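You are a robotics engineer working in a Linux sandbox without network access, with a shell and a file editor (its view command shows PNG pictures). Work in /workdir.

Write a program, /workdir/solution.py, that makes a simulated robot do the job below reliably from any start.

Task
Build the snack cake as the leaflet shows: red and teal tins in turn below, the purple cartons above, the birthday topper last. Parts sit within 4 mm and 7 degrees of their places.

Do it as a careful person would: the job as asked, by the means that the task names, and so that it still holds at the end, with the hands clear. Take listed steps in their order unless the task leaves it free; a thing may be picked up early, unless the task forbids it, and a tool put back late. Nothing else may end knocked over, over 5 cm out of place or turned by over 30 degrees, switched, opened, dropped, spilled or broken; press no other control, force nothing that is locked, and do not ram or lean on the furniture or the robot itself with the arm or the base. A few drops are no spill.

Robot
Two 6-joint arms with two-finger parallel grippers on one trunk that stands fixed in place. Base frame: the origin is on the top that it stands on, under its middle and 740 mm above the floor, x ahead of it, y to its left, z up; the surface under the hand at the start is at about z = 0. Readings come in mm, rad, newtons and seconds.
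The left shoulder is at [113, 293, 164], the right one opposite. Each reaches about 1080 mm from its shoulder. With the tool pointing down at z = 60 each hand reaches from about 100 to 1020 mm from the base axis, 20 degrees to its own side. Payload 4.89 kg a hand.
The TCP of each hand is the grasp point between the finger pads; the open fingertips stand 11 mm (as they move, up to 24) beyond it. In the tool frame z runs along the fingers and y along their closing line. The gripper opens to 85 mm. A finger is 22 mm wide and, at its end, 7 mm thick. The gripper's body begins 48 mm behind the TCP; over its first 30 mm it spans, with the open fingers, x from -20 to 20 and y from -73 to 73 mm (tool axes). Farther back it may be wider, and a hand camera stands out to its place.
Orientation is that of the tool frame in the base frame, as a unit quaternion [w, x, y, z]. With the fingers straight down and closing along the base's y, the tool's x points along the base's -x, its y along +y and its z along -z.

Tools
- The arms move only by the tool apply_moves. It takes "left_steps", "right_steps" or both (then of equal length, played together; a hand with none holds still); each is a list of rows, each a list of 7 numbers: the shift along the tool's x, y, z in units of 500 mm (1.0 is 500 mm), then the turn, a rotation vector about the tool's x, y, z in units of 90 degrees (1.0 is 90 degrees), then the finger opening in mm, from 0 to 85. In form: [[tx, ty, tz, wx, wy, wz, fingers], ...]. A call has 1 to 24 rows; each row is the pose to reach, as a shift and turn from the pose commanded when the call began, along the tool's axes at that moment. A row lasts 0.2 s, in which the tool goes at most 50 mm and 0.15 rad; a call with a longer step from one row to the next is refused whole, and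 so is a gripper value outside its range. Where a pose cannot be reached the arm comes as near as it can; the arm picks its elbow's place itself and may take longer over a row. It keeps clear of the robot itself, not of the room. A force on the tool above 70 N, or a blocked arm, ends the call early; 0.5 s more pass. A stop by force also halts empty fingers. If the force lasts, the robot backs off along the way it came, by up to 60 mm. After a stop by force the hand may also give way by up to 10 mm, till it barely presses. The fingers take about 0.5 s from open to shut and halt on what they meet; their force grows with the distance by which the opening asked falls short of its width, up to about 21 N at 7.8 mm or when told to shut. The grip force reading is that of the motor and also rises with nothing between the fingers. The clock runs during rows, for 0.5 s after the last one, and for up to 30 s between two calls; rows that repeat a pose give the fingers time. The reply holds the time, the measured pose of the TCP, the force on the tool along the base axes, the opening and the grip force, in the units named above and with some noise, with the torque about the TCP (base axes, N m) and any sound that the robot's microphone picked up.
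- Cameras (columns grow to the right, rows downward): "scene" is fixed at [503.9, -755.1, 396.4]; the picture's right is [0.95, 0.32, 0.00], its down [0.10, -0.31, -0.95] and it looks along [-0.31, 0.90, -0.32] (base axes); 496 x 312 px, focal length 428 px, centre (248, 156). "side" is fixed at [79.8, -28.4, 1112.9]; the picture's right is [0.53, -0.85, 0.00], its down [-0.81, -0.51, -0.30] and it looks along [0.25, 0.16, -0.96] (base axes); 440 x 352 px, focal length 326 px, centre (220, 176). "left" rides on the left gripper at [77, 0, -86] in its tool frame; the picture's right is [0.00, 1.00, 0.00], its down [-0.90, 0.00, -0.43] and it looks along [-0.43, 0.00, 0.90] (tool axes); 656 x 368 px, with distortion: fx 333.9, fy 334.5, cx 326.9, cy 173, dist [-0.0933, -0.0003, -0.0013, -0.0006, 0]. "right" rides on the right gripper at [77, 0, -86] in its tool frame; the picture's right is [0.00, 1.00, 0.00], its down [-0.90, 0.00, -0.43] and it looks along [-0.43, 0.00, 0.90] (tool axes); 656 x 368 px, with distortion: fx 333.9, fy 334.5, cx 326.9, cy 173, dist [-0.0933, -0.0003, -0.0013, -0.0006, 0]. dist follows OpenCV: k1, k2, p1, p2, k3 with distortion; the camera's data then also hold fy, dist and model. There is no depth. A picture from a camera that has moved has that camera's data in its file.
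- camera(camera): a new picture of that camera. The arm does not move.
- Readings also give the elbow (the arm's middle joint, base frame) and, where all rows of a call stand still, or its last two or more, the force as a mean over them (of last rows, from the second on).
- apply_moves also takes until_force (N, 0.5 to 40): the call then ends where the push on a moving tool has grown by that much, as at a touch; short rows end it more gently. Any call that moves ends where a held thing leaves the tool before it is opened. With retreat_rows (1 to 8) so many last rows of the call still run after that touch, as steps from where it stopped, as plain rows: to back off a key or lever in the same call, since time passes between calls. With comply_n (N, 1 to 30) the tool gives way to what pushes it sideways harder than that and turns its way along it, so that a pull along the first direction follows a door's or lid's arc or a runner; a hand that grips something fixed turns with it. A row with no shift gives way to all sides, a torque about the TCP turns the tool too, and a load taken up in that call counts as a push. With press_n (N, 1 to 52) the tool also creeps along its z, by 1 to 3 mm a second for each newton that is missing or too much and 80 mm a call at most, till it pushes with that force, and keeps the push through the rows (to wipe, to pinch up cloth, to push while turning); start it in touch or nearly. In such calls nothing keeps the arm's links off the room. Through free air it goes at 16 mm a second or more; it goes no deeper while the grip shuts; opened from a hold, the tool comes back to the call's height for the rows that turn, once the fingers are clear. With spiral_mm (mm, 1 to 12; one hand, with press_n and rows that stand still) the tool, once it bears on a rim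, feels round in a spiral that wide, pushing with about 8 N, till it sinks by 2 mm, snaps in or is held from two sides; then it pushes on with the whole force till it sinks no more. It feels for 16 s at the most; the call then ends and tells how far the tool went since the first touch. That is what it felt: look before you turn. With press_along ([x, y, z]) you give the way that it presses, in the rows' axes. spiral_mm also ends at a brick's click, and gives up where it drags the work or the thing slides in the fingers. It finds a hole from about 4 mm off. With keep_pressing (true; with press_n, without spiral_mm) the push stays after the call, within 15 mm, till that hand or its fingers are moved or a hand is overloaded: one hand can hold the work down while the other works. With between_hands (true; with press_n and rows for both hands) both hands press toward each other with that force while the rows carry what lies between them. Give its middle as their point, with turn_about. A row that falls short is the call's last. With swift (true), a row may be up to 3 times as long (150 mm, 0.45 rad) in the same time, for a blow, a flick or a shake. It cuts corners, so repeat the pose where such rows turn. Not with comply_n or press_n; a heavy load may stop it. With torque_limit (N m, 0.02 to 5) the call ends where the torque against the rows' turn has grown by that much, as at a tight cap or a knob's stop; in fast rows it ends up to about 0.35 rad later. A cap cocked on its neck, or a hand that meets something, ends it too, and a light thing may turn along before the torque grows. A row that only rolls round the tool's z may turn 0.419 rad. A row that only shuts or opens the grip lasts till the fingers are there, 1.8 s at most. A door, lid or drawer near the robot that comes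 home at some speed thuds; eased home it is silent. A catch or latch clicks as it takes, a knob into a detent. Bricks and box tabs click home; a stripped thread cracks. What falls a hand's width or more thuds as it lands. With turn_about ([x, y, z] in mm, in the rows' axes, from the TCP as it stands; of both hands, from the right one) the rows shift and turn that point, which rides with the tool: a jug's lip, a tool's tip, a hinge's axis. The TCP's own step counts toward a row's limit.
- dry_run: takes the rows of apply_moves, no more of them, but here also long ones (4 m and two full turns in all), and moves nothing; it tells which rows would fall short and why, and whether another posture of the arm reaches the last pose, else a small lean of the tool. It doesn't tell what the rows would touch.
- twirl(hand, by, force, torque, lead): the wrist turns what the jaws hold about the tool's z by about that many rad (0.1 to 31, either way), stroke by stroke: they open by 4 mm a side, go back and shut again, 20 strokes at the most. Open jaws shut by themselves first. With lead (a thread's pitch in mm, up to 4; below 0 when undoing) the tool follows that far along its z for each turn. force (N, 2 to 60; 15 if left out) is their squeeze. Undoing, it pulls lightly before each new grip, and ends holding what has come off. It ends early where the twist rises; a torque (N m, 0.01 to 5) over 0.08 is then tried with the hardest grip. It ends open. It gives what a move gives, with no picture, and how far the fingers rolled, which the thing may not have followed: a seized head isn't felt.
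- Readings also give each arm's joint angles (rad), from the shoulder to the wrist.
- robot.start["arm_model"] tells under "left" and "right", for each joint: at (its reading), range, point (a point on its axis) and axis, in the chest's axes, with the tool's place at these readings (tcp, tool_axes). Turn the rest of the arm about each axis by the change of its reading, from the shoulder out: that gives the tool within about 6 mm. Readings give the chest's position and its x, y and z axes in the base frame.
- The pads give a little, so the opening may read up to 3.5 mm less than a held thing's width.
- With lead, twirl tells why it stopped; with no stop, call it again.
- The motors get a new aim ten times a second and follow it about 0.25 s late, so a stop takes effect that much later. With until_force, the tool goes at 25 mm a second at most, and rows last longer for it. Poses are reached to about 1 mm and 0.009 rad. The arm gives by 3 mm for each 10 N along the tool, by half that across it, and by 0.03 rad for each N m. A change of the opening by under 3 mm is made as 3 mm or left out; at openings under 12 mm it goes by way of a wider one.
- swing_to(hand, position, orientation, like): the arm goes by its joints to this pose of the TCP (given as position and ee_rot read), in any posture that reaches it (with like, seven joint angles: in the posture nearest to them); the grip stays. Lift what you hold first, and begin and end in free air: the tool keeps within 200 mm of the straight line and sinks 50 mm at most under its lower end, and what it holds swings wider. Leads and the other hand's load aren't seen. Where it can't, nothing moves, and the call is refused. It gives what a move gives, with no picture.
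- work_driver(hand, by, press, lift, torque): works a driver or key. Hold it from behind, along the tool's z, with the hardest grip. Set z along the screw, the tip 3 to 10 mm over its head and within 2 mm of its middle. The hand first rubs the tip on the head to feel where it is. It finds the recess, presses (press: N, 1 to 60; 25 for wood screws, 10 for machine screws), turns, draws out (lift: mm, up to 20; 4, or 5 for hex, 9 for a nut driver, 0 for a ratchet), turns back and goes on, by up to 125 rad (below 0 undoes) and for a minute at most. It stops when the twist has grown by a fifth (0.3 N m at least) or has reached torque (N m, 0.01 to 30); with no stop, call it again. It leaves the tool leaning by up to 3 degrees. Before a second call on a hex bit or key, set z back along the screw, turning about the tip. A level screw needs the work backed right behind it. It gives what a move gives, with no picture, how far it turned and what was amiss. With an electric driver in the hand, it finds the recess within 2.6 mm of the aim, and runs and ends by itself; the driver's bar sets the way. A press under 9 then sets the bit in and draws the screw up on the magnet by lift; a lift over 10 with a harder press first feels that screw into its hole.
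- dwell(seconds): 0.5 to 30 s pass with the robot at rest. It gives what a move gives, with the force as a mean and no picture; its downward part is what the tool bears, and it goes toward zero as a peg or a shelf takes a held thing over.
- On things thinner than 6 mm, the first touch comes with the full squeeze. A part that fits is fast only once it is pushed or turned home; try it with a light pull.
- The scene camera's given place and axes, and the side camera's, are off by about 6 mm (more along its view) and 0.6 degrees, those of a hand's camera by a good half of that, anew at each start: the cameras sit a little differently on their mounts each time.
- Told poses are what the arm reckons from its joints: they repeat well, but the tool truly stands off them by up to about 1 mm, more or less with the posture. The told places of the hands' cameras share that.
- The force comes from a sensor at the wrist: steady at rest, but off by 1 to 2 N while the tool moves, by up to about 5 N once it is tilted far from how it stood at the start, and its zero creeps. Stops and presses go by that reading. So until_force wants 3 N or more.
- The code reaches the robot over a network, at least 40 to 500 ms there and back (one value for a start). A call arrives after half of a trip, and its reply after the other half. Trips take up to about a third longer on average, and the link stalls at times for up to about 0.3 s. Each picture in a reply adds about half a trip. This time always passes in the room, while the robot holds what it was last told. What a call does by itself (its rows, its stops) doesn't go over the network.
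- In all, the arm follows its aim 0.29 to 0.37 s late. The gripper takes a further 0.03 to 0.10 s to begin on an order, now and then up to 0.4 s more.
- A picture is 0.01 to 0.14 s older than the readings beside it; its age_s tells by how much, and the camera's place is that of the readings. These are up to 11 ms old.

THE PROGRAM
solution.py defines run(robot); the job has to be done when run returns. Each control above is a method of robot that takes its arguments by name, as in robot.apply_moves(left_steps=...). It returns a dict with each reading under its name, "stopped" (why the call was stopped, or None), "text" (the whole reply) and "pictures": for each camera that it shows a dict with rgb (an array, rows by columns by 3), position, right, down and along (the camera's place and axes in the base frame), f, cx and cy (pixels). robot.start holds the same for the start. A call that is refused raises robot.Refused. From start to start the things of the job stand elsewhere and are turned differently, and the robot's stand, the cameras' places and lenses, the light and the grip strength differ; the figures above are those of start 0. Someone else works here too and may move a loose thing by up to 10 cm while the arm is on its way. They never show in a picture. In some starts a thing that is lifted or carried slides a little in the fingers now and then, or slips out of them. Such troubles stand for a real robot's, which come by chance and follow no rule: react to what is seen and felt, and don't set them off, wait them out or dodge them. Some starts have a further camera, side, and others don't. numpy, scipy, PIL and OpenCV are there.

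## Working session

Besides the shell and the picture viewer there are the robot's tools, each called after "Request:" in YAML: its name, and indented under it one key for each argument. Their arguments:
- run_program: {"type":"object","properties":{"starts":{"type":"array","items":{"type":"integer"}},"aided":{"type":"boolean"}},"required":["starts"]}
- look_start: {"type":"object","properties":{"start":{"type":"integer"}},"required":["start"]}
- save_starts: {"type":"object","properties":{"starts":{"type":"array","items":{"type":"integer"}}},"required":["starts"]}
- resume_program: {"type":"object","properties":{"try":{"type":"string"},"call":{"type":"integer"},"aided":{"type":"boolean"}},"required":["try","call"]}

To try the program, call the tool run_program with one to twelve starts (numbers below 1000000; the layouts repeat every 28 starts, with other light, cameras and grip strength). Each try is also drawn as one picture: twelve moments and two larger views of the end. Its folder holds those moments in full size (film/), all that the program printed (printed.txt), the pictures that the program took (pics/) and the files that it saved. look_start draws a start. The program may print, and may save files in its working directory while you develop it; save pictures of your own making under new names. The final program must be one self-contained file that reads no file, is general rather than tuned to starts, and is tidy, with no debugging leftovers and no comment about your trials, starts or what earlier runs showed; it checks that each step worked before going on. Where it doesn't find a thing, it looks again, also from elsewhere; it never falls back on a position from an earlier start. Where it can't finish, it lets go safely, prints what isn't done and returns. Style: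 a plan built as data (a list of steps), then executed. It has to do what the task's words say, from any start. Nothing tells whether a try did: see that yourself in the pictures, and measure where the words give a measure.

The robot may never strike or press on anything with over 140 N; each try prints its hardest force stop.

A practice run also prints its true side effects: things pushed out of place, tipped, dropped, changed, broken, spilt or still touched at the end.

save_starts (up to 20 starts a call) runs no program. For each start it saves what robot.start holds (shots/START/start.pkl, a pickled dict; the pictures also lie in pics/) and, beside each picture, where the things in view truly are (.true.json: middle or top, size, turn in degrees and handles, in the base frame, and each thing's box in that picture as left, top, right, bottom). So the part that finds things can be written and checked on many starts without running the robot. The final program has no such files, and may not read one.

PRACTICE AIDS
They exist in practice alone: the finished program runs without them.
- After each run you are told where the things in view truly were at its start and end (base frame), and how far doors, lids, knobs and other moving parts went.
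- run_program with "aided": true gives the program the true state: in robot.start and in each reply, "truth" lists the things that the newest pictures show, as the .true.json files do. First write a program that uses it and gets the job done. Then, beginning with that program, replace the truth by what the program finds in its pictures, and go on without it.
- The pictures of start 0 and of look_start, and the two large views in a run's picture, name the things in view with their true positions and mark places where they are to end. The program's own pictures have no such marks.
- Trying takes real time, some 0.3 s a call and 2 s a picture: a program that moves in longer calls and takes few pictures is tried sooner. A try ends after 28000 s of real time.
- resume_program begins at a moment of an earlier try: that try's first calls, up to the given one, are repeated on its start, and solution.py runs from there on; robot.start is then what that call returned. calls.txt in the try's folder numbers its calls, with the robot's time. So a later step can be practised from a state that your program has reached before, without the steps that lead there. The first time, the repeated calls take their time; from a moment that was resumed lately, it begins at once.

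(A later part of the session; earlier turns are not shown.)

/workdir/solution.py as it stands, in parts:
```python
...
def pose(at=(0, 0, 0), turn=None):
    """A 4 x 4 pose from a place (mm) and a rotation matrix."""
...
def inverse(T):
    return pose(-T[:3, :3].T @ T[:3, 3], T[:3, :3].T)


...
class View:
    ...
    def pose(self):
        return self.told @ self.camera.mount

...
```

```bash
cd /workdir && sed -n 1080,1620p solution.py
```

```text
        margins = self.margins(q, cargo=self.cargo(), floor=self.cell.clutter_height())
        margins[np.isnan(self.linkage.joints(self.linkage.layout(q)[0])).any(1)] = NO_POSTURE
        return q[:passable(margins, TRAVEL_ROOM)]

    def joins(self, start, goal):
        way = self.advance(start, goal)
        return len(way) > 0 and np.allclose(way[-1], goal)

    def detour(self, starts, goals):
        """Postures that lead from one of starts to one of goals, by two growing random trees."""
        rng, trees = np.random.default_rng(0), ([[q] for q in starts], [[q] for q in goals])

        def grow(tree, target):
            path = min(tree, key=lambda p: abs(p[-1] - target) @ JOINT_WEIGHTS)
            way = self.advance(path[-1], target)
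            if len(way) > 1:
                tree.append(path + [way[-1] if np.allclose(way[-1], target) else way[len(way) // 2]])
                return tree[-1]
            return path

        for k in range(300):
            target = starts[-1] + rng.random(6) * (goals[-1] - starts[-1]) + rng.normal(0, 0.4, 6)
            one = grow(trees[k % 2], target)
            two = grow(trees[1 - k % 2], one[-1])
            if np.allclose(one[-1], two[-1]):
                path = (one + two[-2::-1])[::-1 if k % 2 else 1]
                for index in range(len(path) - 2, 0, -1):
                    if self.joins(path[index - 1], path[index + 1]):
                        del path[index]
                return path
        raise Trouble(f"the {self.side} arm has no free way")

    def exits(self, start, cramped=False):
        """Postures on a straight way up from a pose, from which the hand can travel.

        With cramped, if there are none, the highest one in which it is free of the things.
        """
        out, highest = (start[:3, 3] - self.linkage.shoulder) * (1, 1, 0), np.zeros((0, 6))
        for way in (UP, -start[:3, 2], UP + 0.25 * out / norm(out), UP + 0.6 * out / norm(out)):
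            q = self.linkage.joints([shifted(start, far * way) for far in range(0, 330, 10)])
            q = q[:passable(self.margins(q, cargo=None if way is UP else self.cargo()), SNUG_ROOM)]
            free = q[self.travel_room(q) >= TRAVEL_ROOM]
            if len(free):
                return free
            if cramped and not len(highest):
                highest = q[self.margins(q, cargo=self.cargo())[:, 0] >= SNUG_ROOM][-1:]
        return highest

    def shut_pans(self, things):
        """The turns of the shoulder at which it would brush one of the things."""
        q = np.tile(self.joints, (120, 1))
        q[:, 0] = np.linspace(*self.linkage.limits[0], len(q))
        centres, radii, limb = rod_beads(self.linkage.layout(q)[1])
        solids, low = [solid for thing in things for solid in thing.solids("hull")], limb == SHOULDER
        return q[nearest(solids, centres[:, low], radii[low]).min(1) < LIMB_ROOM[SHOULDER], 0]

    def free_pans(self):
        """The range through which the shoulder can turn."""
        shut, now = self.shut_pans(self.cell.things), self.joints[0]
        return max(shut[shut < now - 0.06], default=-9), min(shut[shut > now + 0.06], default=9)

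    def route(self, start, goal):
        """Legs between two poses: straight out, across by the joints, and straight in."""
        starts, goals = self.exits(start, True), self.exits(goal)
        if not (len(starts) and len(goals)) or self.room(self.linkage.joints(goal))[0] < -1:
            raise Trouble(f"the {self.side} arm can't reach")
        heights = [self.linkage.layout(q)[0][:, 2, 3] for q in (starts, goals)]
        for height in (0, max(heights[0][0], heights[1][0]), 220, 270, 320, 360):
            path = [q[abs(z - height).argmin()] for q, z in zip((starts, goals), heights)]
            if self.joins(*path):
                break
        else:
            path = self.detour(starts[::3], goals[::3])
        legs = [list(self.linkage.layout(stretch(a, b))[0]) for a, b in zip(path, path[1:])]
        return [between(start, legs[0][0]), *legs, between(legs[-1][-1], goal)]

    def rows(self, poses, opening):
        steps = np.array([change(pose(), inverse(self.aim) @ T) for T in poses])
        for before, turn in zip(steps[:, 3:], steps[1:, 3:]):
            other_way = turn * (1 - 2 * np.pi / max(norm(turn), 1e-6))
            if norm(other_way - before) < norm(turn - before):
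                turn[:] = other_way
        rows = np.c_[steps[:, :3] / 500, steps[:, 3:] / (np.pi / 2), [max(opening, 0)] * len(steps)]
        return {self.side + "_steps": rows.tolist()}

    def rehearse(self, legs, opening):
        """Whether the robot's own check lets the arm pass along the legs."""
        poses = [leg[len(leg) * k // 3 - 1] for leg in legs if len(leg) > 2 for k in (1, 2, 3)]
        try:
            verdict = self.cell.robot.dry_run(**self.rows(poses[:24], opening))["text"]
        except self.cell.robot.Refused:
            return True
        return "fall short" not in verdict

    def play(self, poses, **options):
        """Runs one row for each pose; returns why the call was stopped, if it was."""
        try:
            self.cell.reading = self.cell.robot.apply_moves(**self.rows(poses, self.opening), **options)
        except self.cell.robot.Refused as refusal:
            raise Trouble(f"a move was refused: {refusal}") from refusal
        stopped = self.cell.reading["stopped"]
        self.aim = self.pose if stopped or "press_n" in options else poses[-1]
        return stopped

    def follow(self, legs, pace=42.0, **options):
        """Goes along legs of close-set poses, coming to rest at the end of each.

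        Returns whether it got to the end; only with until_force it may stop before.
        """
        rows, last, pace = [], self.aim, min(pace, CARRYING_PACE) if self.load else pace
        for leg in legs:
            if len(leg) < 2 or abs(change(leg[0], leg[-1]) * (1, 1, 1, 99, 99, 99)).max() < 0.01:
                continue
            for here, ahead in zip(leg, leg[1:]):
                step = change(last, ahead)
                if norm(step[:3]) > pace or norm(step[3:]) > min(pace / 80, 0.14):
                    rows, last = rows + [here], here
            rows, last = rows + [leg[-1]] * 3, leg[-1]
        for k in range(0, len(rows), 21):
            stopped = self.play(rows[k:k + 21], **options)
            if stopped and "until_force" in options:
                return False
            if stopped:
                raise Trouble(f"the {self.side} arm was stopped: {stopped}")
        off = change(self.pose, self.aim)
        self.aim = nudged(self.pose, np.clip(off, -AIM_GRAIN, AIM_GRAIN))
        if norm(off[:3]) > 4 or norm(off[3:]) > 0.04:
            self.misses.append(last)
            raise Trouble(f"the {self.side} arm fell short")
        return True

    def go(self, goal):
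        self.follow(self.route(self.aim, goal))

    def open_among(self, poses):
        return np.reshape(poses, (-1, 4, 4))[self.travel_room(self.linkage.joints(poses)) >= TRAVEL_ROOM]

    def go_to_any(self, goals):
        """Goes to the first of the poses that is free and has a free way, if there is one."""
        for goal in self.open_among(goals)[:4]:
            try:
                legs = self.route(self.aim, goal)
            except Trouble:
                continue
            return self.follow(legs)
        return False

    def perches(self):
        """Postures to wait in, with the hand high above the table."""
        low, high = np.clip(self.free_pans(), -2.3, 1.2)
        return np.array([(pan, lift, bend, lift + bend, np.pi / 2, 0)
                         for pan in np.linspace(low + 0.08, high - 0.08, 11)
                         for lift, bend in ((0, 1.65), (-0.3, 1.9), (-0.55, 2.05))])

    def retire(self):
        """Goes to the nearest perch that is well away from all things."""
        q = self.perches()
        q = q[self.travel_room(q) > 2 * TRAVEL_ROOM]
        self.go_to_any(self.linkage.layout(q[np.argsort(abs(q - self.joints) @ JOINT_WEIGHTS)])[0])

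    def make_way(self, poses):
        """Goes aside from where the other arm will be at these tool poses, if it can."""
        busy = self.other.linkage.joints(poses)
        busy = busy[~np.isnan(busy).any(1)]
        passing = (busy + np.vstack([self.other.joints, busy])[:-1]) / 2
        centres, radii, _ = self.other.beads(np.vstack([busy, passing]), WIDE_OPEN)
        q = self.perches()
        q = np.vstack([self.joints, q[self.travel_room(q) >= TRAVEL_ROOM]])
        apart = np.array([nearest(self.solids(posture), centres, radii, 110) for posture in q])
        cost = norm(110 - apart.min(1), axis=1) + abs(q - q[0]) @ JOINT_WEIGHTS
        cost[apart[:, :len(busy)].min((1, 2), initial=99) < SELF_ROOM] = np.inf
        better = np.argsort(cost)[:(cost < cost[0]).sum()]
        return self.go_to_any(self.linkage.layout(q)[0][better]) or cost[0] < np.inf

    def glide(self, goals, pace=25.0, **options):
        """Goes straight from each pose to the next."""
        legs = [between(a, b, min(8.0, pace / 3)) for a, b in zip([self.aim, *goals], goals)]
        return self.follow(legs, pace, **options)

    def withdraw(self):
        """Lifts the hand from among the things."""
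        for q in self.exits(self.aim, True)[:1]:
            self.glide(self.linkage.layout(q)[0], 42)

    def fingers(self, opening):
        self.opening = opening
        self.play([self.aim] * 2)
        self.span = self.gap

    def close_on(self, width, light):
        """Grips, and tells whether it holds a thing that wide.

        With light, a force, it feels its way to that. It asks for no opening that lies a whole
        millimetre under the one at which the fingers would halt, as they then drive on.
        """
        opening = width - (1 if light else FIRM_SQUEEZE)
        self.fingers(opening)
        for attempt in range(10 * bool(light)):
            force = self.read("grasp_force")
            if force > light * (1 - attempt / 14):
                break
            opening = min(opening, self.gap - (0.8 if force < FELT else 0.3))
            self.fingers(width + 4)
            self.fingers(opening)
        return self.holds() and abs(self.gap + 1 - width) < 4.5

    def holds(self):
        """Whether the fingers press on something; a faint force is read several times."""
        if self.load and self.gap < self.span - 2.5:
            self.fingers(self.opening)
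        forces = [self.read("grasp_force")]
        while self.load and len(forces) < 6 and np.mean(forces) < 1.5 * FELT:
            self.cell.reading = self.cell.robot.dwell(seconds=0.5)
            forces.append(self.read("grasp_force"))
        return np.mean(forces) > FELT and self.gap > 2

    def let_go(self):
        self.load = None
        self.fingers(min(self.gap + SPARE_OPENING, WIDE_OPEN))

    def sink(self):
        """Lowers the load straight down till it rests on something, and lets it go."""
        self.glide([shifted(self.aim, -self.aim[2, 3] * UP)], 8, until_force=4)
        self.let_go()

    def outlook(self):
        """A view with nothing but the fingers in it, to judge where to look from."""
        picture = self.cell.robot.start["pictures"][self.side]
        return View(picture, self.camera, self.gap, np.zeros((0, 4)))

    def look(self):
        """Takes a picture with this hand's camera, and measures in it how the load is held."""
        beads = []
        for arm in self.cell.arms:
            centres, radii, limb = arm.beads(arm.joints, arm.gap)
            beads.append(np.c_[centres[0], radii + 8][(limb < HAND) | (arm is not self)])
        picture = self.cell.robot.camera(camera=self.side)["pictures"][self.side]
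        view = View(picture, self.camera, self.gap, np.vstack(beads))
        self.cell.views.append(view)
        if len(self.camera.table) < 9000:
            self.camera.balance(view, (view.free > 0) & ~covered(view, self.cell.things))
        if self.load:
            grip, score = self.portrait.match(view, self.grip, self.cell.besides(self.load))
            self.tracked = score > RECOGNISED and self.holds()
            self.grip = grip if self.tracked else self.grip
            self.load.pose = view.tool @ self.grip
        return view


# ---------------------------------------------------------------- choosing grips

TILTS = (0, 15, 23, 30, 38, 45, 53, 60, 75, 90)


@dataclass
class Grasp:
    """A way to take a thing: tool is the tool's pose in the thing's frame."""
    cost: float
    arm: Arm
    thing: Thing
    tool: np.ndarray
    width: float
    seat: np.ndarray = None


def alike(kind):
    """The turns about its z that leave a kind looking the same."""
    return [pose(turn=spin("z", a)) for a in range(0, 360, int(kind.period) or 15)]


def is_blind(kind, tool):
    """Whether the hand's camera, at this tool pose in a slender thing's frame, sees it end on."""
    return max(norm(carried(tool, CAMERA[:3, 3])[:2]), kind.tell.half[0]) < 42


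def is_plain(kind, tool):
    """Whether the hand's camera, at this tool pose in a thing's frame, sees no print on it."""
    return kind is CARTON and abs(tool[1, 1]) > 0.7


def holds(thing, tilt):
    """(cost, tool pose in the thing's frame, width) of the holds with this tilt, either way."""
    kind = thing.kind
    backs = range(0, kind.leeway + 10 * (thing.fallen and not kind.tell.round) + 1, 5)
    for hold, lean_by, back in itertools.product(kind.holds, {tilt, -tilt}, backs):
        turn, width, height, aside = hold
        if thing.fallen and aside:
            continue
        height = thing.fallen and kind.middle or height
        tool = pose((aside, 0, height), spin("z", turn) @ TOOL_DOWN @ spin("y", lean_by))
        tool = tool @ pose((0, 0, PAD_LENGTH / 2 - fingertip(width) - back))
        cost = (tilt + 3 * abs(lean_by - kind.tilt)) / 15 + 2 * back / kind.leeway + abs(aside) / 2
        yield cost + 12 * is_blind(kind, tool) + 4 * is_plain(kind, tool), tool, width


def strain(arm, tools, width, thing, pans):
    """How awkward it is to stand at each tool pose and to work the fingers there."""
    tools = np.array(tools)
    q = arm.linkage.joints(tools)
    q[(q[:, 0] < pans[0]) | (q[:, 0] > pans[1])] = np.nan
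    room = arm.room(q, width + SPARE_OPENING, alone=True)
    left = room >= SNUG_ROOM
    room[left] = np.minimum(room[left], arm.room(q[left], width, ignore=thing, alone=True))
    cost = 12 / np.maximum(room, 1) + (q[:, 5] / 2.2) ** 4 + (q[:, 2] - 1.8) ** 2
    cost += np.maximum(-tools[:, 1, 3] * np.sign(arm.linkage.shoulder[1]), 0) / 150
    cost += 8 * (norm((tools[:, :3, 3] - arm.other.linkage.shoulder)[:, :2], axis=1) < 280)
    for miss in arm.misses:
        cost += 20 * (norm((tools - miss)[:, :3] * (1, 1, 1, 0.02), axis=(1, 2)) < 0.8)
    return np.where(room >= SNUG_ROOM, cost, np.inf)


def grasps(arms, thing, seat):
    """The ways for one of the arms to take a thing and to set it on seat, the best first."""
    kind, found = thing.kind, []
    turns, pans = alike(kind), {arm: arm.free_pans() for arm in arms}
    swing = np.array([[abs(wrapped(heading(seat @ b) - heading(thing.pose @ a))) for b in turns]
                      for a in turns])
    swing = swing / 180 + 20 * kind.faced * (swing > 90)
    for tilt, later in zip(TILTS, TILTS[1:] + (180,)):
        for (cost, tool, width), arm in itertools.product(holds(thing, tilt), arms):
            taking = strain(arm, [thing.pose @ t @ tool for t in turns], width, thing, pans[arm])
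            if taking.min() == np.inf:
                continue
            setting = strain(arm, [seat @ t @ tool for t in turns], width, thing, pans[arm])
            total = cost + taking[:, None] + setting + swing
            a, b = np.unravel_index(total.argmin(), total.shape)
            if total[a, b] < np.inf:
                found.append(Grasp(total[a, b], arm, thing, turns[a] @ tool, width,
                                   seat @ turns[b] @ inverse(turns[a])))
        found.sort(key=lambda grasp: grasp.cost)
        while found and found[0].cost < 3 + min(cost for cost, _, _ in holds(thing, later)):
            yield found.pop(0)
    yield from found


# ---------------------------------------------------------------- looking at the table

STAND = Kind("mast foot", MAST_FOOT, MAST_FOOT, None, 360)
FAR_SIDE = box(240, 1700, 0, 285, at=pose((580, 200, 0)))
CLUTTER_HEIGHT, TABLE_RUN, PAN_DRIFT = 102.0, 1020.0, 0.08


class Cell:
    """The robot, and what it knows of the things on the table.

    lost lists the things that have to be found: their kind, and where they last were if known.
    views holds all pictures so far; those from fresh on show the table as it is now.
    """

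    def __init__(self, robot, kinds):
        self.robot, self.reading = robot, robot.start
        self.things, self.lost = [Thing(STAND, pose())], [Thing(kind, None) for kind in kinds]
        self.fixtures = [MAST] + [drum(100, -50, 50, at=pose(picture["position"]))
                                  for name, picture in robot.start["pictures"].items()
                                  if name not in ("left", "right")]
        self.arms = [Arm(self, side) for side in ("left", "right")]
        self.random, self.views, self.fresh = np.random.default_rng(0), [], 0

    def all(self, kind):
        return [thing for thing in self.things if thing.kind is kind]

    def besides(self, thing):
        return [other for other in self.things if other is not thing]

    def nearest_arm(self, point):
        return min(self.arms, key=lambda arm: norm(arm.linkage.shoulder - point))

    def room_from(self):
        """The low corner of the room that the arms keep to; the table runs on past the leaflet."""
        ends = [leaflet.pose[1, 3] - TABLE_RUN for leaflet in self.all(LEAFLET)]
        return np.array([ROOM_FROM[0], min([ROOM_FROM[1], *ends]), ROOM_FROM[2]])

    def clutter_height(self):
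        """How high a thing may stand where none is known to be."""
        tops = [solid.skin(50)[:, 2].max() for thing in self.lost if thing.pose is not None
                and thing.kind is not LEAFLET for solid in thing.solids("hull")]
        return max([CLUTTER_HEIGHT, *tops])

    def obstacles(self, *ignored):
        """The solids to keep clear of; till the leaflet is found, all room that it might take up."""
        solids = [s for thing in self.things if thing not in ignored for s in thing.solids("hull")]
        return solids if self.all(LEAFLET) else solids + [FAR_SIDE]

    def lose(self, thing, witnesses=0):
        """Notes that a thing has to be found; witnesses counts the last views that missed it."""
        self.things = self.besides(thing)
        self.lost.append(thing)
        self.fresh = len(self.views) - witnesses

    def sightings(self, thing, views, fallen):
        """Where the views suggest that a lost thing is: on the table, or else leaning on others."""
        yield find(thing.kind, views, self.things, fallen)
        if fallen and len(views) > 3 and thing.kind.holds and thing.pose is not None:
            yield find_astray(thing.kind, views[-5:], self.things, thing.pose[:3, 3])

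    def detect(self, views, fallen):
        """Finds lost things in the views, the large ones first; with fallen, in any pose."""
        absent = []
        for thing in sorted(self.lost, key=lambda t: -t.kind.tell.half.max()):
            sightings = () if thing.kind in absent else self.sightings(thing, views, fallen)
            found = next((s for s in sightings if s and (not fallen or self.confirm(s))), None)
            if not found:
                absent.append(thing.kind)
                continue
            thing.pose, thing.astray = found.pose, found.astray
            self.lost.remove(thing)
            self.things.append(thing)
            if thing.kind is TOPPER and not (thing.fallen or thing.astray):
                self.things = [other for other in self.things if other.kind is not HOLDER]
                self.things.append(Thing(HOLDER, shifted(thing.pose, -TOPPER.foot * UP)))

    def confirm(self, thing):
        """Whether a closer look from another side shows a thing where it seemed to be."""
        if thing.kind is LEAFLET:
            return True
        self.things.append(thing)
        try:
            return any(self.measure(thing, self.close_up(thing)) for _ in range(2))
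        finally:
            self.things.remove(thing)

    def scout(self, merit):
        """Takes a picture from a posture near at hand; merit rates the views that they would give."""
        offers = []
        for arm in self.arms:
            low, high = np.clip(np.clip(arm.free_pans(), -1.6, 1.1),
                                *arm.linkage.limits[0] + (PAN_DRIFT, -PAN_DRIFT))
            q = self.random.uniform((low, -0.8, 1.2, -0.7, 1.05, -2.4),
                                    (high, 0.4, 2.3, 0.7, 2.1, 2.4), (500, 6))
            q[:, 3] += q[:, 1] + q[:, 2]
            outlook, own = arm.outlook(), []
            for goal in arm.open_among(arm.linkage.layout(q)[0])[:120]:
                travel = abs(arm.linkage.joints(goal)[0] - arm.joints) @ JOINT_WEIGHTS
                effort = 1200 * bool(arm.load) + 400 + travel
                own.append((merit(outlook.imagined(goal)) / effort, arm, goal))
            offers += heapq.nlargest(6, own, key=lambda offer: offer[0])
        for _, arm, goal in sorted(offers, key=lambda offer: -offer[0]):
            try:
                legs = arm.route(arm.aim, goal)
            except Trouble:
                continue
            arm.follow(legs)
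            return arm, arm.look()
        raise Trouble("there is no place to look from")

    def scan(self, spots, interest):
        """Takes the picture that shows most of the interesting spots; lowers their interest."""
        def shown(view):
            return view.clarity(spots) * in_sight(view.eye, spots + 40 * UP, self.all(LEAFLET))

        arm, view = self.scout(lambda view: shown(view) @ interest)
        interest *= 1 - 0.7 * shown(view) - 0.2 * shown(arm.outlook().imagined(view.tool))

    def close_up(self, thing):
        """Takes a near picture of a thing, from another side than the last ones."""
        tell = thing.kind.tell.moved(thing.pose)
        middle, skin = tell.frame[:3, 3], tell.skin(40)

        def merit(view):
            aside = min(norm(np.cross(view.eye - middle, old.eye - middle)) / norm(old.eye - middle)
                        for old in self.views[-3:])
            clear = view.clarity(middle[None])[0]
            if clear > 0:
                clear *= 0.05 + in_sight(view.eye, skin, self.besides(thing)).mean()
            return clear * min(aside, 120) / norm(view.eye - middle) ** 2

        return self.scout(merit)[1]

    def survey(self):
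        """The first look round. The shoulders stay put, as a thing may stand in their way."""
        spots = table_grid(25)
        hands = np.mean([arm.aim[:3, 3] for arm in self.arms], 0) * (0.5, 1, 0)
        interest = np.exp(-(norm((spots - hands) * (1.5, 1, 0), axis=1) / 700) ** 2)
        limits = [arm.linkage.limits.copy() for arm in self.arms]
        try:
            for arm in self.arms:
                arm.linkage.limits[0] = arm.joints[0] + (-PAN_DRIFT - 0.02, PAN_DRIFT + 0.02)
            for count in (8, 3, 3):
                for _ in range(count):
                    self.scan(spots, interest)
                self.detect(self.views, False)
                if not self.lost:
                    break
        finally:
            for arm, saved in zip(self.arms, limits):
                arm.linkage.limits = saved

    def search(self):
        """Looks for the lost things, first where they last were and then all over the table."""
        spots, first = table_grid(25), self.fresh
        interest, sought = np.full(len(spots), 0.01), list(self.lost)
        for thing in self.lost:
            if thing.pose is not None:
                interest += 1 / (1 + (norm((spots - thing.pose[:3, 3])[:, :2], axis=1) / 130) ** 4)
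        for count in (1, 1, 2, 3, 4, 4):
            for _ in range(count):
                self.scan(spots, interest)
                self.review(self.views[-1])
            self.detect(self.views[first:][-8:], True)
            if not self.lost:
                break
        for thing in self.all(CARTON):
            if thing in sought and thing.fallen:
                self.orient(thing)
        if self.lost:
            raise Trouble("can't find the " + " or the ".join(thing.kind.name for thing in self.lost))

    def orient(self, carton):
        """Tells a fallen carton's top from its foot."""
        evidence = 0.0
        for _ in range(5):
            view = self.scout(lambda view: carton_face(view, carton)[1])[1]
            self.measure(carton, view)
            evidence += right_way_up(view, carton)
            if abs(evidence) > 0.12:
                break
        if evidence < 0:
            carton.pose = carton.pose @ pose(62 * UP, spin("y", 180))

    def measure(self, thing, view, slack=ON_TABLE, reach=14):
        """Sets a thing's pose right, if a view shows it well enough."""
        holders = [holder for holder in self.all(HOLDER) if thing.kind is TOPPER
                   and norm(holder.pose[:3, 3] - thing.pose[:3, 3]) < 10]
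        trial = Thing(TOPPER_IN_HOLDER if holders else thing.kind, thing.pose)
        scene = [other for other in self.besides(thing) if other not in holders]
        share, count = fit([trial], [view], scene, ASTRAY if thing.astray else slack, reach=reach)
        if share < 0.45 * min(reach / 10, 1) or count < 30:
            return False
        for holder in holders:
            holder.pose = shifted(trial.pose, -TOPPER.foot * UP)
        thing.pose = trial.pose
        return True

    def refine(self):
        """Measures each part anew in all pictures that are still true, trying other turns too."""
        for thing in self.things:
            best, first = 0.45, thing.pose
            for turn in range(0, thing.kind.period or 1, 30) if thing.kind.holds else ():
                trial = Thing(thing.kind, first @ around(0, turn))
                share, count = fit([trial], self.views[self.fresh:], self.besides(thing), reach=8)
                if share > best and count > 30:
```

```bash
cd /workdir && sed -n 1620,2163p solution.py
```

```text
                if share > best and count > 30:
                    best, thing.pose = share, trial.pose
                if best > 0.65 or thing.fallen or thing.astray:
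                    break

    def review(self, view, near=None):
        """Notes which parts have left their places; returns those near a point, measured anew."""
        measured = []
        for thing in list(self.things):
            if not thing.kind.holds or any(thing is arm.load for arm in self.arms):
                continue
            close = near is not None and norm((thing.pose[:3, 3] - near)[:2]) < 150
            if close and self.measure(thing, view):
                measured.append(thing)
            elif is_gone(thing, view, self.things):
                self.lose(thing, 1)
        return measured

    def vantage(self, arm, thing, near):
        """A picture of a thing from a pose above near that shows much of it."""
        offsets = itertools.product((0, -50, 50, 110), (0, -60, 60, -120, 120), (0, 40, 90, 130))
        ahead = spin("z", heading(near @ pose(turn=spin("z", 90))) - 90)
        goals, merits = arm.open_among([shifted(near, ahead @ by) for by in offsets]), []
        outlook = arm.outlook()
        for goal in goals:
            if arm.load:
                arm.load.pose = goal @ arm.grip
            points = outlook.imagined(goal).edges(thing, self.things)[0]
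            merits.append(math.log(len(points) + 1) - norm(change(near, goal)[:3]) / 150)
        if arm.go_to_any(goals[np.argsort(merits)[::-1]]):
            return arm.look()
        if arm.load:
            raise Trouble(f"the {arm.side} arm has no place to look from")
        return self.close_up(thing)

    def calibrate(self, arm):
        """Learns how a camera sits on its hand, by turning the hand over a large part."""
        large = [t for t in self.things if t.kind.tell in (BOARD.tell, MIDDLE_TIER.tell)]
        target = min(large, key=lambda t: abs(norm(t.pose[:3, 3] - arm.linkage.shoulder) - 520))
        x, y, _ = target.pose[:3, 3] - arm.linkage.shoulder
        above = target.pose[:3, 3] + 145 * UP
        goals = [pose(above + rise * UP, spin("z", math.degrees(math.atan2(y, x)) + turn) @ TOOL_DOWN)
                 for turn, rise in ((0, 110), (-115, 0), (0, 0), (115, 0))]
        arm.other.make_way(goals)
        views = []
        for goal in goals:
            if arm.go_to_any([shifted(goal, rise * UP) for rise in (0, 40, 80)]):
                views.append(arm.look())
        views += [view for view in self.views if view.camera is arm.camera and view not in views][:4]
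        for reach in (8, 5):
            fit(large + self.all(TOP_TIER), views, self.things, ON_TABLE / 2,
                reach=reach, mount_slack=MOUNT_SLACK)


# ---------------------------------------------------------------- the plan

@dataclass(eq=False)
class Step:
    """Set a part on its base. Steps of one stage may come in any order.

    seat: its pose in the base's frame; depth: how far it goes in;
    tip: by how many degrees it is tipped to find its socket, if it is too soft to feel for it;
    play: by how many degrees it can be turned in its seat;
    part: once it sits, the part in the board's frame.
    """
    stage: int
    kind: Kind
    base: Kind
    seat: np.ndarray
    depth: float
    tip: float = 0.0
    play: float = 0.0
    part: Thing = None


def make_plan():
    return [
        Step(1, PILLAR, BOARD, pose(16 * UP), depth=22),
        *(Step(2, TEAL_TIN if k % 2 else RED_TIN, BOARD, around(68, angle, 16), depth=10.5, tip=12)
          for k, angle in enumerate(TIN_ANGLES)),
        Step(3, MIDDLE_TIER, PILLAR, pose(89.7 * UP), depth=14, play=1.5),
        *(Step(4, CARTON, MIDDLE_TIER, around(50, angle, 6) @ around(0, 90), depth=10, tip=10)
          for angle in CARTON_ANGLES),
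        Step(5, TOP_TIER, MIDDLE_TIER, pose(69.6 * UP), depth=13, play=1.5),
        Step(6, TOPPER, TOP_TIER, pose(20 * UP), depth=24, play=10),
    ]


# ---------------------------------------------------------------- building

GRIPPED = np.array([1, 1, 0.1, 0, 0, 0.006])
IN_SOCKET = np.array([0.8, 0.8, 0.5, 0.003, 0.003, 0.02])
IN_PLACE = np.array([0.7, 0.7, 0.5, 0.015, 0.015, 0.05])
CAKE_SLACK = np.array([3, 3, 1, 0, 0, 0.04])
TOUCH, SEATED, HOVER, SIDE_REACH = 6.0, 3.5, 33.0, 0.6
SETBACKS, MAX_SETBACKS = (Trouble, ValueError, cv2.error), 20


def is_seated(seat, at, step):
    """Whether a part at this pose sits in its socket."""
    mouth = pose(step.depth * UP)
    x, y, z = change(seat @ mouth, at @ mouth)[:3]
    turn = wrapped(heading(inverse(seat) @ at), step.kind.period or 1)
    return math.hypot(x, y) < 4.5 and abs(z) < SEATED and lean(at) < 5.5 and abs(turn) < 6


class Builder:
    def __init__(self, robot, plan):
        self.cell = Cell(robot, [LEAFLET, BOARD] + [step.kind for step in plan])
        self.plan, self.board, self.cake = plan, Thing(BOARD, pose()), self.cell.lost[1]
        self.set_aside, self.doubted, self.prepared, self.job = [], [], False, None

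    @property
    def parts(self):
        """What the cake is made of so far, in the board's frame."""
        return [self.board] + [step.part for step in self.plan if step.part]

    def base(self, step):
        return next(part for part in self.parts if part.kind is step.base)

    def seat(self, step):
        """Where a step's part belongs; as far as its play allows, square with the board."""
        base = self.base(step).pose
        squaring = around(0, -np.clip(heading(base), -step.play, step.play))
        return self.cake.pose @ base @ step.seat @ squaring

    def prepare(self):
        cell = self.cell
        cell.survey()
        if cell.lost:
            cell.search()
        for arm in cell.arms:
            cell.calibrate(arm)
        cell.refine()
        if self.cake.pose[1, 0] > 0:
            self.cake.pose = self.cake.pose @ pose(turn=spin("z", 180))
        self.prepared = True

    # -- choosing

    def first_workable(self, things, seat, rise):
        """The best grasp that brings one of the things to a seat, or None.

        A thing that a shoulder could get in the way of is preferred.
        """
        shoulder = self.cell.nearest_arm(self.cake.pose[:3, 3]).linkage.shoulder

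        def rank(grasp):
            x, y, _ = (grasp.thing.pose[:3, 3] - shoulder) * np.sign(shoulder)
            return grasp.cost - 6 * max(math.atan2(y, x), 0)

        offers = heapq.merge(*(grasps(self.cell.arms, thing, seat) for thing in things), key=rank)
        return next((grasp for grasp in itertools.islice(offers, 16) if self.has_way(grasp, rise)), None)

    def has_way(self, grasp, rise):
        arm, thing = grasp.arm, grasp.thing
        taking, setting = thing.pose @ grasp.tool, grasp.seat @ grasp.tool
        upper = carried(grasp.seat, (thing.kind.holds[0][2] - 8) * UP[None])
        if not in_sight((setting @ CAMERA)[:3, 3], upper, [self.cake]).all():
            return False
        above = [shifted(at, 110 * UP) for at in (taking, setting)]
        if not arm.other.make_way([taking, *above, setting]):
            return False
        trial = copy.copy(arm)
        try:
            trial.span = grasp.width + SPARE_OPENING
            legs = trial.route(arm.aim, taking)
            trial.span = grasp.width
            trial.load, trial.grip = thing, inverse(grasp.tool)
            legs += trial.route(taking, shifted(setting, rise * UP))
        except Trouble:
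            return False
        return arm.rehearse(legs, grasp.width + SPARE_OPENING)

    def free_spots(self, thing):
        """Upright poses on open table, out of the shoulders' way, for putting a thing aside."""
        cell, spots = self.cell, table_grid(30)
        room = nearest(cell.obstacles(thing), spots[:, None] + 20 * UP, np.zeros(1), 200)[:, 0]
        room -= thing.kind.tell.half[0]
        reach = np.array([norm(spots - arm.linkage.shoulder * (1, 1, 0), axis=1) for arm in cell.arms])
        known = [t.pose[1, 3] for t in cell.things + [thing] if t.kind.holds or t is self.cake]
        usable = ((room > 25) & (reach.min(0) > 260) & (spots[:, 0] > 120) & (spots[:, 0] < 520)
                  & (spots[:, 1] > min(*known, -300)) & (spots[:, 1] < max(*known, 300)))
        merit = np.minimum(room, 80) - 0.2 * np.maximum(reach.max(0) - 650, 0) - 0.02 * reach.max(0)
        chosen = []
        for k in np.flatnonzero(usable)[np.argsort(-merit[usable])]:
            if all(norm(spots[k] - spot) > 90 for spot in [*chosen, thing.pose[:3, 3]]):
                chosen.append(spots[k])
        return [pose(spot) for spot in chosen[:4]]

    def hindrances(self, step):
        """Parts whose moving might open a way to do a step."""
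        cell, wanted = self.cell, self.cell.all(step.kind)

        def feasible():
            return any(next(grasps(cell.arms, thing, self.seat(step)), None) for thing in wanted)

        hubs = [thing.pose[:3, 3] for thing in wanted] + [arm.linkage.shoulder for arm in cell.arms]
        others = [thing for thing in cell.things if thing.kind.holds and thing not in wanted]
        others.sort(key=lambda thing: norm(hubs - thing.pose[:3, 3], axis=1).min())
        for thing in () if feasible() else others:
            cell.things.remove(thing)
            helps = feasible()
            cell.things.append(thing)
            if helps:
                yield thing
        yield from wanted

    def stranded(self):
        """Parts that a shoulder could not turn to any more, with the lower storey in its way."""
        if any(step.part for step in self.plan):
            return []
        storey = assembly([Thing(step.kind, step.seat) for step in self.plan if step.base is BOARD])
        arm = self.cell.nearest_arm(self.cake.pose[:3, 3])
        limit = max(arm.shut_pans([Thing(storey, self.cake.pose)]), default=-9) - SIDE_REACH
        return [thing for thing in self.cell.things if thing.kind.holds and thing.kind is not PILLAR
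                and arm.linkage.facing(thing.pose[:3, 3]) < limit]

    def beds(self, thing, spots):
        """Poses on the spots in which a fallen thing could be laid, to be stood up from there."""
        for spot, rest, turn in itertools.product(spots[:2], thing.kind.rests, range(0, 360, 90)):
            bed = spot @ around(0, turn) @ rest
            if any(grasps(self.cell.arms, Thing(thing.kind, bed), spot)):
                yield bed

    def aside(self, things):
        """A grasp that puts one of the things on a free spot, upright if it can; or None."""
        for thing in things:
            if thing.kind is TOPPER or self.set_aside.count(thing) > 3 * (thing.fallen or thing.astray):
                continue
            spots = self.free_spots(thing)
            for seat in itertools.chain(spots, self.beds(thing, spots) if thing.fallen else ()):
                grasp = self.first_workable([thing], seat, HOVER)
                if grasp:
                    return grasp
        return None

    def choose(self, steps):
        """A step and a grasp for it; failing that, no step and a grasp that puts a part aside."""
        upset = [thing for thing in self.cell.things if thing.fallen or thing.astray]
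        grasp = self.aside(upset + self.stranded())
        if grasp:
            return None, grasp
        shoulder = self.cell.nearest_arm(self.cake.pose[:3, 3]).linkage.shoulder
        steps = sorted(steps, key=lambda step: -norm(self.seat(step)[:3, 3] - shoulder))
        for step in steps:
            grasp = self.first_workable(self.cell.all(step.kind), self.seat(step), step.depth + 8)
            if grasp:
                return step, grasp
        grasp = self.aside(self.hindrances(steps[0]))
        if grasp:
            return None, grasp
        for thing in self.cell.all(steps[0].kind):
            self.cell.review(self.cell.close_up(thing), thing.pose[:3, 3])
        raise Trouble(f"no arm can bring the {steps[0].kind.name} to its place")

    # -- taking

    def reach_for(self, grasp):
        """Looks at a part from close by, and brings the open fingers round it."""
        arm, thing, cell = grasp.arm, grasp.thing, self.cell
        arm.withdraw()
        arm.fingers(grasp.width + SPARE_OPENING)
        view = cell.vantage(arm, thing, thing.pose @ grasp.tool @ pose(-70 * UP))
        if thing not in cell.review(view, thing.pose[:3, 3]) + cell.lost + self.doubted:
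            self.doubted.append(thing)
            cell.lose(thing, 1)
        if cell.lost:
            raise Trouble("a part is not where it was")
        legs = arm.route(arm.aim, thing.pose @ grasp.tool)
        arm.follow(legs[:-1])
        if not arm.follow(legs[-1:], 12, until_force=6):
            self.back_off(grasp, "the hand met something on its way down")
        cell.review(arm.look(), thing.pose[:3, 3])
        off = (inverse(arm.aim) @ thing.pose @ grasp.tool)[:3, 3]
        if thing in cell.lost or norm(off) > 4:
            raise Trouble("the part is not between the fingers")
        if norm(off) > 0.5:
            arm.glide([arm.aim @ pose((0, off[1], 0))], 4)

    def back_off(self, grasp, reason):
        """Gives up a grasp that failed; the part has to be found anew."""
        arm = grasp.arm
        arm.misses.append(grasp.thing.pose @ grasp.tool)
        arm.fingers(grasp.width + SPARE_OPENING)
        arm.withdraw()
        self.cell.lose(grasp.thing)
        raise Trouble(reason)

    def take(self, grasp):
        """Grips a part; the pads centre it and turn it square with them."""
        arm, thing, cell = grasp.arm, grasp.thing, self.cell
        self.reach_for(grasp)
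        if not arm.close_on(grasp.width, thing.kind.soft):
            self.back_off(grasp, f"the fingers did not close on the {thing.kind.name}")
        view = arm.look()
        meant, closing = thing.pose @ grasp.tool, view.tool[:3, 1]
        centring = closing * (closing @ (view.tool - meant)[:3, 3])
        squaring = np.cross(meant[:3, 1], closing)
        thing.pose = nudged(meant, np.r_[centring, squaring]) @ inverse(grasp.tool)
        cell.measure(thing, view, GRIPPED, reach=5)
        arm.load, arm.grip, thing.astray = thing, inverse(view.tool) @ thing.pose, False
        arm.portrait = Portrait(view, thing, cell.besides(thing))

    # -- setting down

    def check_cake(self, step, view):
        """Measures where the cake stands, and then the step's base on it."""
        cake, base, before = self.cake, self.base(step), self.cake.pose
        share, count = fit([cake], [view], self.cell.things, CAKE_SLACK)
        if count < 40 or share < 0.4:
            cake.pose = before
        if count > 100 and share < 0.25:
            self.cell.lose(cake)
            raise Trouble("the cake has been moved")
        if base.kind is not BOARD:
            rest = Thing(assembly([part for part in self.parts if part is not base]), cake.pose)
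            trial = Thing(base.kind, cake.pose @ base.pose)
            scene = [rest] + [thing for thing in self.cell.things if thing is not cake]
            share, count = fit([trial], [view], scene, IN_SOCKET, reach=5)
            if count > 40 and share > 0.5:
                base.pose = inverse(cake.pose) @ trial.pose
                cake.kind = assembly(self.parts)

    def take_aim(self, arm, step, view):
        if not arm.tracked:
            raise Trouble(f"the {step.kind.name} has slipped")
        if step.kind is TOPPER:
            arm.load.pose = by_its_tip(view, arm.load.pose)
            arm.grip = inverse(view.tool) @ arm.load.pose
        self.check_cake(step, view)

    def tipped_ways(self, arm, step, seat):
        """Tool poses that bring a tipped load into its seat; the roomiest ways first.

        It dips its lowest corner into the socket, leans it on the wall and rights itself.
        """
        foot, rim, cargo = step.kind.hull[0], step.depth, arm.cargo()
        if foot.round:
            sides = [spin("z", angle)[:, 0] for angle in range(0, 360, 45)]
        else:
            sides = [np.array([x, y, 0]) for x in (-1, 1) for y in (-1, 1)]
        stages = ((-2.5, rim + 4.5, step.tip), (-2.5, rim - 1.5, step.tip), (1.3, rim - 2.5, step.tip),
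                  (1, rim - 4, 0), (0, -1.5, 0))
        ways = [[seat @ pose(side * (foot.half + out) + height * UP,
                             Rotation.from_rotvec(tip * np.cross(UP, side), True).as_matrix())
                 @ pose(-side * foot.half) @ inverse(arm.grip) for out, height, tip in stages]
                for side in sides]
        top = cargo[carried(inverse(arm.grip), cargo)[:, 2] > 30]
        rooms = np.array([arm.room(arm.linkage.joints(way[:3]), cargo=top).min() for way in ways])
        return [ways[k] for k in np.argsort(-rooms)[:max((rooms > 1).sum(), 1)]]

    def lower(self, arm, step, seat, attempt):
        """Brings the load from just above its seat down into it."""
        if step.tip:
            ways = self.tipped_ways(arm, step, seat)
            arm.glide(ways[attempt % len(ways)], 3, until_force=TOUCH)
            return
        seat = shifted(seat, (0, 0, 3, -3)[attempt] * arm.aim[:3, 0] * (1, 1, 0))
        way = [shifted(seat, height * UP) @ inverse(arm.grip) for height in (step.depth + 4, -2.5)]
        arm.glide(way, 3, until_force=TOUCH)
        if (arm.pose @ arm.grip)[2, 3] - seat[2, 3] > SEATED and arm.holds():
            down = [float(x) for x in arm.aim[:3, :3].T @ -UP]
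            arm.play([arm.aim] * 3, press_n=TOUCH, spiral_mm=4, press_along=down)

    def insert(self, step, grasp):
        arm, cell, thing = grasp.arm, self.cell, grasp.thing
        turn = around(0, heading(inverse(self.seat(step)) @ grasp.seat))
        if step.kind.period:
            turn = min(alike(step.kind), key=lambda t: abs(wrapped(heading(t) - heading(turn))))

        def tool(offset):
            return self.seat(step) @ turn @ offset @ inverse(arm.grip)

        def is_home():
            arm.look()
            return arm.tracked and is_seated(self.seat(step), thing.pose, step)

        for attempt in range(4):
            view = cell.vantage(arm, self.cake, tool(pose((step.depth + 18) * UP)))
            self.take_aim(arm, step, view)
            if not attempt:
                arm.portrait = Portrait(view, thing, cell.besides(thing))
            arm.go(tool(pose((step.depth + 8) * UP)))
            self.take_aim(arm, step, arm.look())
            self.lower(arm, step, self.seat(step) @ turn, attempt)
            if is_home():
                break
            foot = carried(inverse(self.seat(step)), thing.pose[:3, 3])
            if arm.tracked and foot[2] < step.depth - 3 and norm(foot[:2]) < 4:
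                arm.glide([tool(pose(foot[2] * UP)), tool(pose(-1.5 * UP))], 3, until_force=TOUCH)
                if is_home():
                    break
            arm.glide([shifted(arm.aim, (step.depth + 12) * UP)], 8)
        else:
            raise Trouble(f"the {step.kind.name} does not go into its place")
        arm.let_go()
        cell.things.remove(thing)
        self.enter(step, self.seat(step))
        self.inspect(arm, step)

    def enter(self, step, at):
        """Notes that a step's part sits at this pose, or with None that it does not."""
        step.part = None if at is None else Thing(step.kind, inverse(self.cake.pose) @ at)
        self.cake.kind = assembly(self.parts)

    def sits(self, step, view):
        """Whether a view leaves no doubt that a step's part is in its place."""
        rest = Thing(assembly([part for part in self.parts if part is not step.part]), self.cake.pose)
        trial = Thing(step.kind, self.cake.pose @ step.part.pose)
        share, count = fit([trial], [view], [rest, *self.cell.besides(self.cake)], IN_PLACE, reach=5)
        return count < 30 or share > 0.35 and is_seated(self.seat(step), trial.pose, step)

    def inspect(self, arm, step):
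        """Checks a part that was just let go, and the others of its stage."""
        doubtful = [other for other in self.plan if other.part and other.stage == step.stage]
        view = self.cell.vantage(arm, Thing(step.kind, self.seat(step)), arm.aim @ pose(-60 * UP))
        for suspect in [other for other in doubtful if not self.sits(other, view)]:
            part = Thing(suspect.kind, self.seat(suspect))
            if not any(self.sits(suspect, self.cell.close_up(part)) for _ in range(2)):
                self.cell.lose(part, 3)
                self.enter(suspect, None)
                raise Trouble(f"the {suspect.kind.name} did not stay in its place")

    def put_down(self, arm, seat):
        """Sets the load on the table."""
        thing = arm.load
        arm.go(shifted(seat, HOVER * UP) @ inverse(arm.grip))
        arm.look()
        arm.glide([shifted(seat, -2 * UP) @ inverse(arm.grip)], 4, until_force=4)
        arm.let_go()
        thing.pose = seat

    def put_aside(self, grasp):
        arm, thing, cell = grasp.arm, grasp.thing, self.cell
        self.put_down(arm, grasp.seat)
        self.set_aside.append(thing)
        cell.review(cell.vantage(arm, thing, arm.aim @ pose(-60 * UP)), grasp.seat[:3, 3])

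    def feel(self, arm):
        """Notes if a load has fallen out of a hand, and opens fingers that have nothing to hold."""
        if arm.load and not arm.holds():
            arm.load.pose = arm.pose @ arm.grip
            self.cell.lose(arm.load)
            arm.let_go()
        elif not arm.load and arm.holds():
            arm.let_go()

    def unload(self, arm):
        """Sets a part that a hand still holds on the table, where it has to be found anew.

        It is set down upright, or else as it is held, or else with the fingers pointing down.
        """
        thing, held, hand = arm.load, arm.pose @ arm.grip, hand_beads(arm.gap + SPARE_OPENING)
        if thing.kind is TOPPER and self.cell.all(HOLDER):
            return self.put_down(arm, shifted(self.cell.all(HOLDER)[0].pose, TOPPER.foot * UP))
        for turn, fall in ((spin("z", heading(held)), 8), (held[:3, :3], 8),
                           (TOOL_DOWN @ arm.grip[:3, :3], 40)):
            tool = pose(turn=turn) @ inverse(arm.grip)
            foot = carried(tool, arm.cargo())[:, 2].min()
            fingers = (carried(tool, hand[:, :3])[:, 2] - hand[:, 3]).min() - 2 * SNUG_ROOM
            rest = pose((np.clip(foot - fingers, 0, fall) - foot) * UP, turn)
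            seats = [spot @ around(0, angle) @ rest
                     for spot in self.free_spots(thing) for angle in range(0, 360, 45)]
            tools = [seat @ inverse(arm.grip) for seat in seats]
            costs = strain(arm, tools, arm.gap, None, arm.free_pans()) if seats else [np.inf]
            if min(costs) < np.inf:
                arm.other.make_way([tools[np.argmin(costs)]])
                self.put_down(arm, seats[np.argmin(costs)])
                arm.withdraw()
                return self.cell.lose(thing)
        raise Trouble("there is no place to put the part down")

    # -- the whole job

    def open_steps(self):
        todo = [step for step in self.plan if not step.part]
        return [step for step in todo if step.stage == todo[0].stage]

    def recover(self):
        """After a setback: finds what is lost, frees the hands, and notes what fell into place.

        The topper stays in the hand, as it can't stand on the table.
        """
        for arm in self.cell.arms:
            self.feel(arm)
        if self.cell.lost:
            self.cell.search()
        for arm in self.cell.arms:
            if arm.load and arm.load.kind is not TOPPER:
                self.unload(arm)
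                self.cell.search()
        for step in self.open_steps():
            for thing in self.cell.all(step.kind):
                if not step.part and is_seated(self.seat(step), thing.pose, step):
                    self.cell.things.remove(thing)
                    self.enter(step, self.seat(step))

    def advance(self):
        """Does the next step, or what has to be done to make it possible."""
        cell = self.cell
        if not self.prepared:
            self.prepare()
        self.recover()
        if not self.open_steps():
            return True
        if not any(arm.load for arm in cell.arms):
            self.job = self.choose(self.open_steps())
            self.take(self.job[1])
        step, grasp = self.job
        if step:
            self.insert(step, grasp)
            self.set_aside.clear()
        else:
            self.put_aside(grasp)
        return bool(step)

    def leave(self, arm):
        """Frees a hand and takes it clear of the work."""
        for set_down in (self.unload, self.unload, Arm.sink):
            try:
                self.feel(arm)
                if arm.load:
                    set_down(arm)
                return arm.retire()
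            except SETBACKS as trouble:
                print(f"While leaving: {trouble}.")

    def build(self):
        setbacks = 0
        while self.open_steps() and setbacks < MAX_SETBACKS:
            try:
                setbacks += not self.advance()
            except SETBACKS as trouble:
                print(f"Setback: {trouble}.")
                setbacks += 1
        for arm in self.cell.arms:
            self.leave(arm)
        missing = [step.kind.name for step in self.plan if not step.part]
        print("Not in place: " + ", ".join(missing) + "." if missing else "The cake is built.")


def run(robot):
    Builder(robot, make_plan()).build()
```

```bash
cd /workdir && cat dev/shm.py; for s in 187 191 195; do echo == $s; ls runs/054_start$s/pics/*.png | wc -l; done; python - <<'EOF'
import json,glob,os,numpy as np
from scipy.spatial.transform import Rotation as R
import solution as S
for s in (187,191,195):
    print('==',s)
    out=[]
    for f in sorted(glob.glob(f'runs/054_start{s}/pics/*.json')):
        if not ('left' in f or 'right' in f) or 'true' in f: continue
        j=json.load(open(f))
        try:
            ax=np.array([j['right'],j['down'],j['along']]).T
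        except KeyError:
            print(f,list(j)); break
        T=S.pose(j['position'],R.from_matrix(ax).as_matrix())@S.inverse(S.CAMERA)
        out.append((os.path.basename(f)[:-5],T[:3,3].round()))
    # a low look over the table not followed by a second look at the same spot = no grip followed
    for i in range(1,len(out)-1):
        n,p=out[i]
        if p[2]<95 and np.linalg.norm(out[i+1][1]-p)>6 and np.linalg.norm(out[i-1][1]-p)>45:
            print(out[i-1],out[i],out[i+1])
EOF
```

```text
from load import *
# usage: shm.py RUN:idx-idx ... ; cropped contact sheet across runs
I=[];N=[]
for a in sys.argv[1:]:
    r,s=a.split(':');V=views_of('/workdir/runs/'+r)
    for b in s.split(','):
        for k in range(int(b.split('-')[0]),int(b.split('-')[-1])+1): I.append(V[k].rgb[:,140:520]);N.append(r.split('start')[1]+':'+str(k))
sheet(I,4,'/tmp/a.png',1,N)
== 187
125
== 191
123
== 195
122
== 187
('260_right', array([ 317., -220.,  168.])) ('263_right', array([ 317., -221.,   57.])) ('266_left', array([ 257., -126.,  333.]))
== 191
('240_right', array([ 333., -227.,  167.])) ('243_right', array([ 333., -226.,   58.])) ('245_left', array([238., -70., 353.]))
== 195
('363_right', array([ 498., -355.,  146.])) ('366_right', array([ 498., -354.,   36.])) ('369_right', array([ 565., -333.,  337.]))
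```

```bash
cd /workdir && python - <<'EOF'
import cv2,numpy as np
rows=[]
for s,ns in ((187,('260_right','263_right','266_left')),(191,('240_right','243_right','245_left')),(195,('363_right','366_right','369_right'))):
    r=[]
    for n in ns:
        im=cv2.resize(cv2.imread(f'runs/054_start{s}/pics/{n}.png'),None,fx=.75,fy=.75,interpolation=cv2.INTER_AREA)
        cv2.putText(im,f'{s} {n}',(5,16),0,.5,(0,255,255),1); r.append(im)
    rows.append(np.hstack(r))
cv2.imwrite('/tmp/setbacks054.png',np.vstack(rows))
EOF
```

```text
(no output)
```

View /tmp/setbacks054.png

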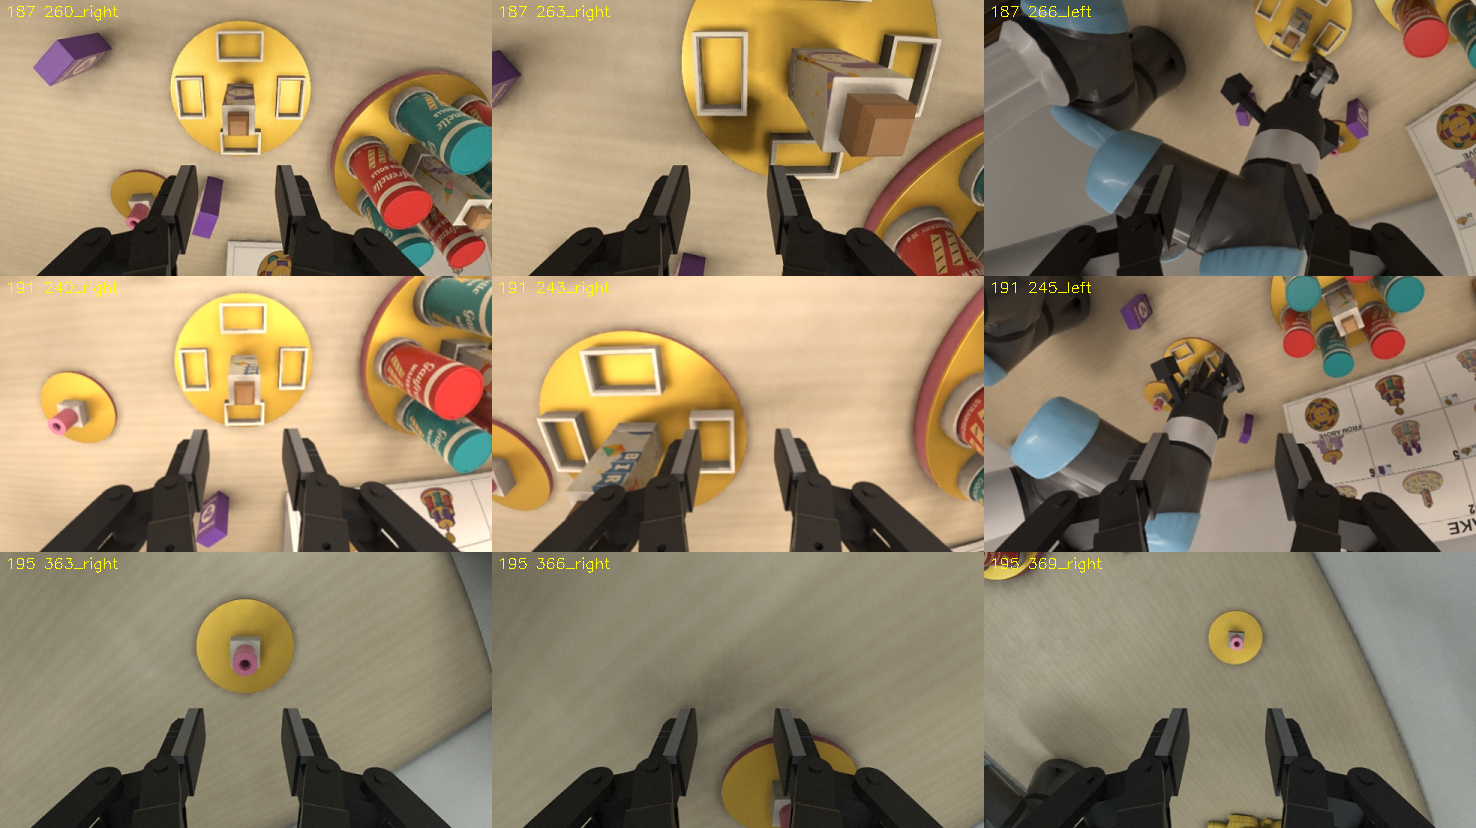

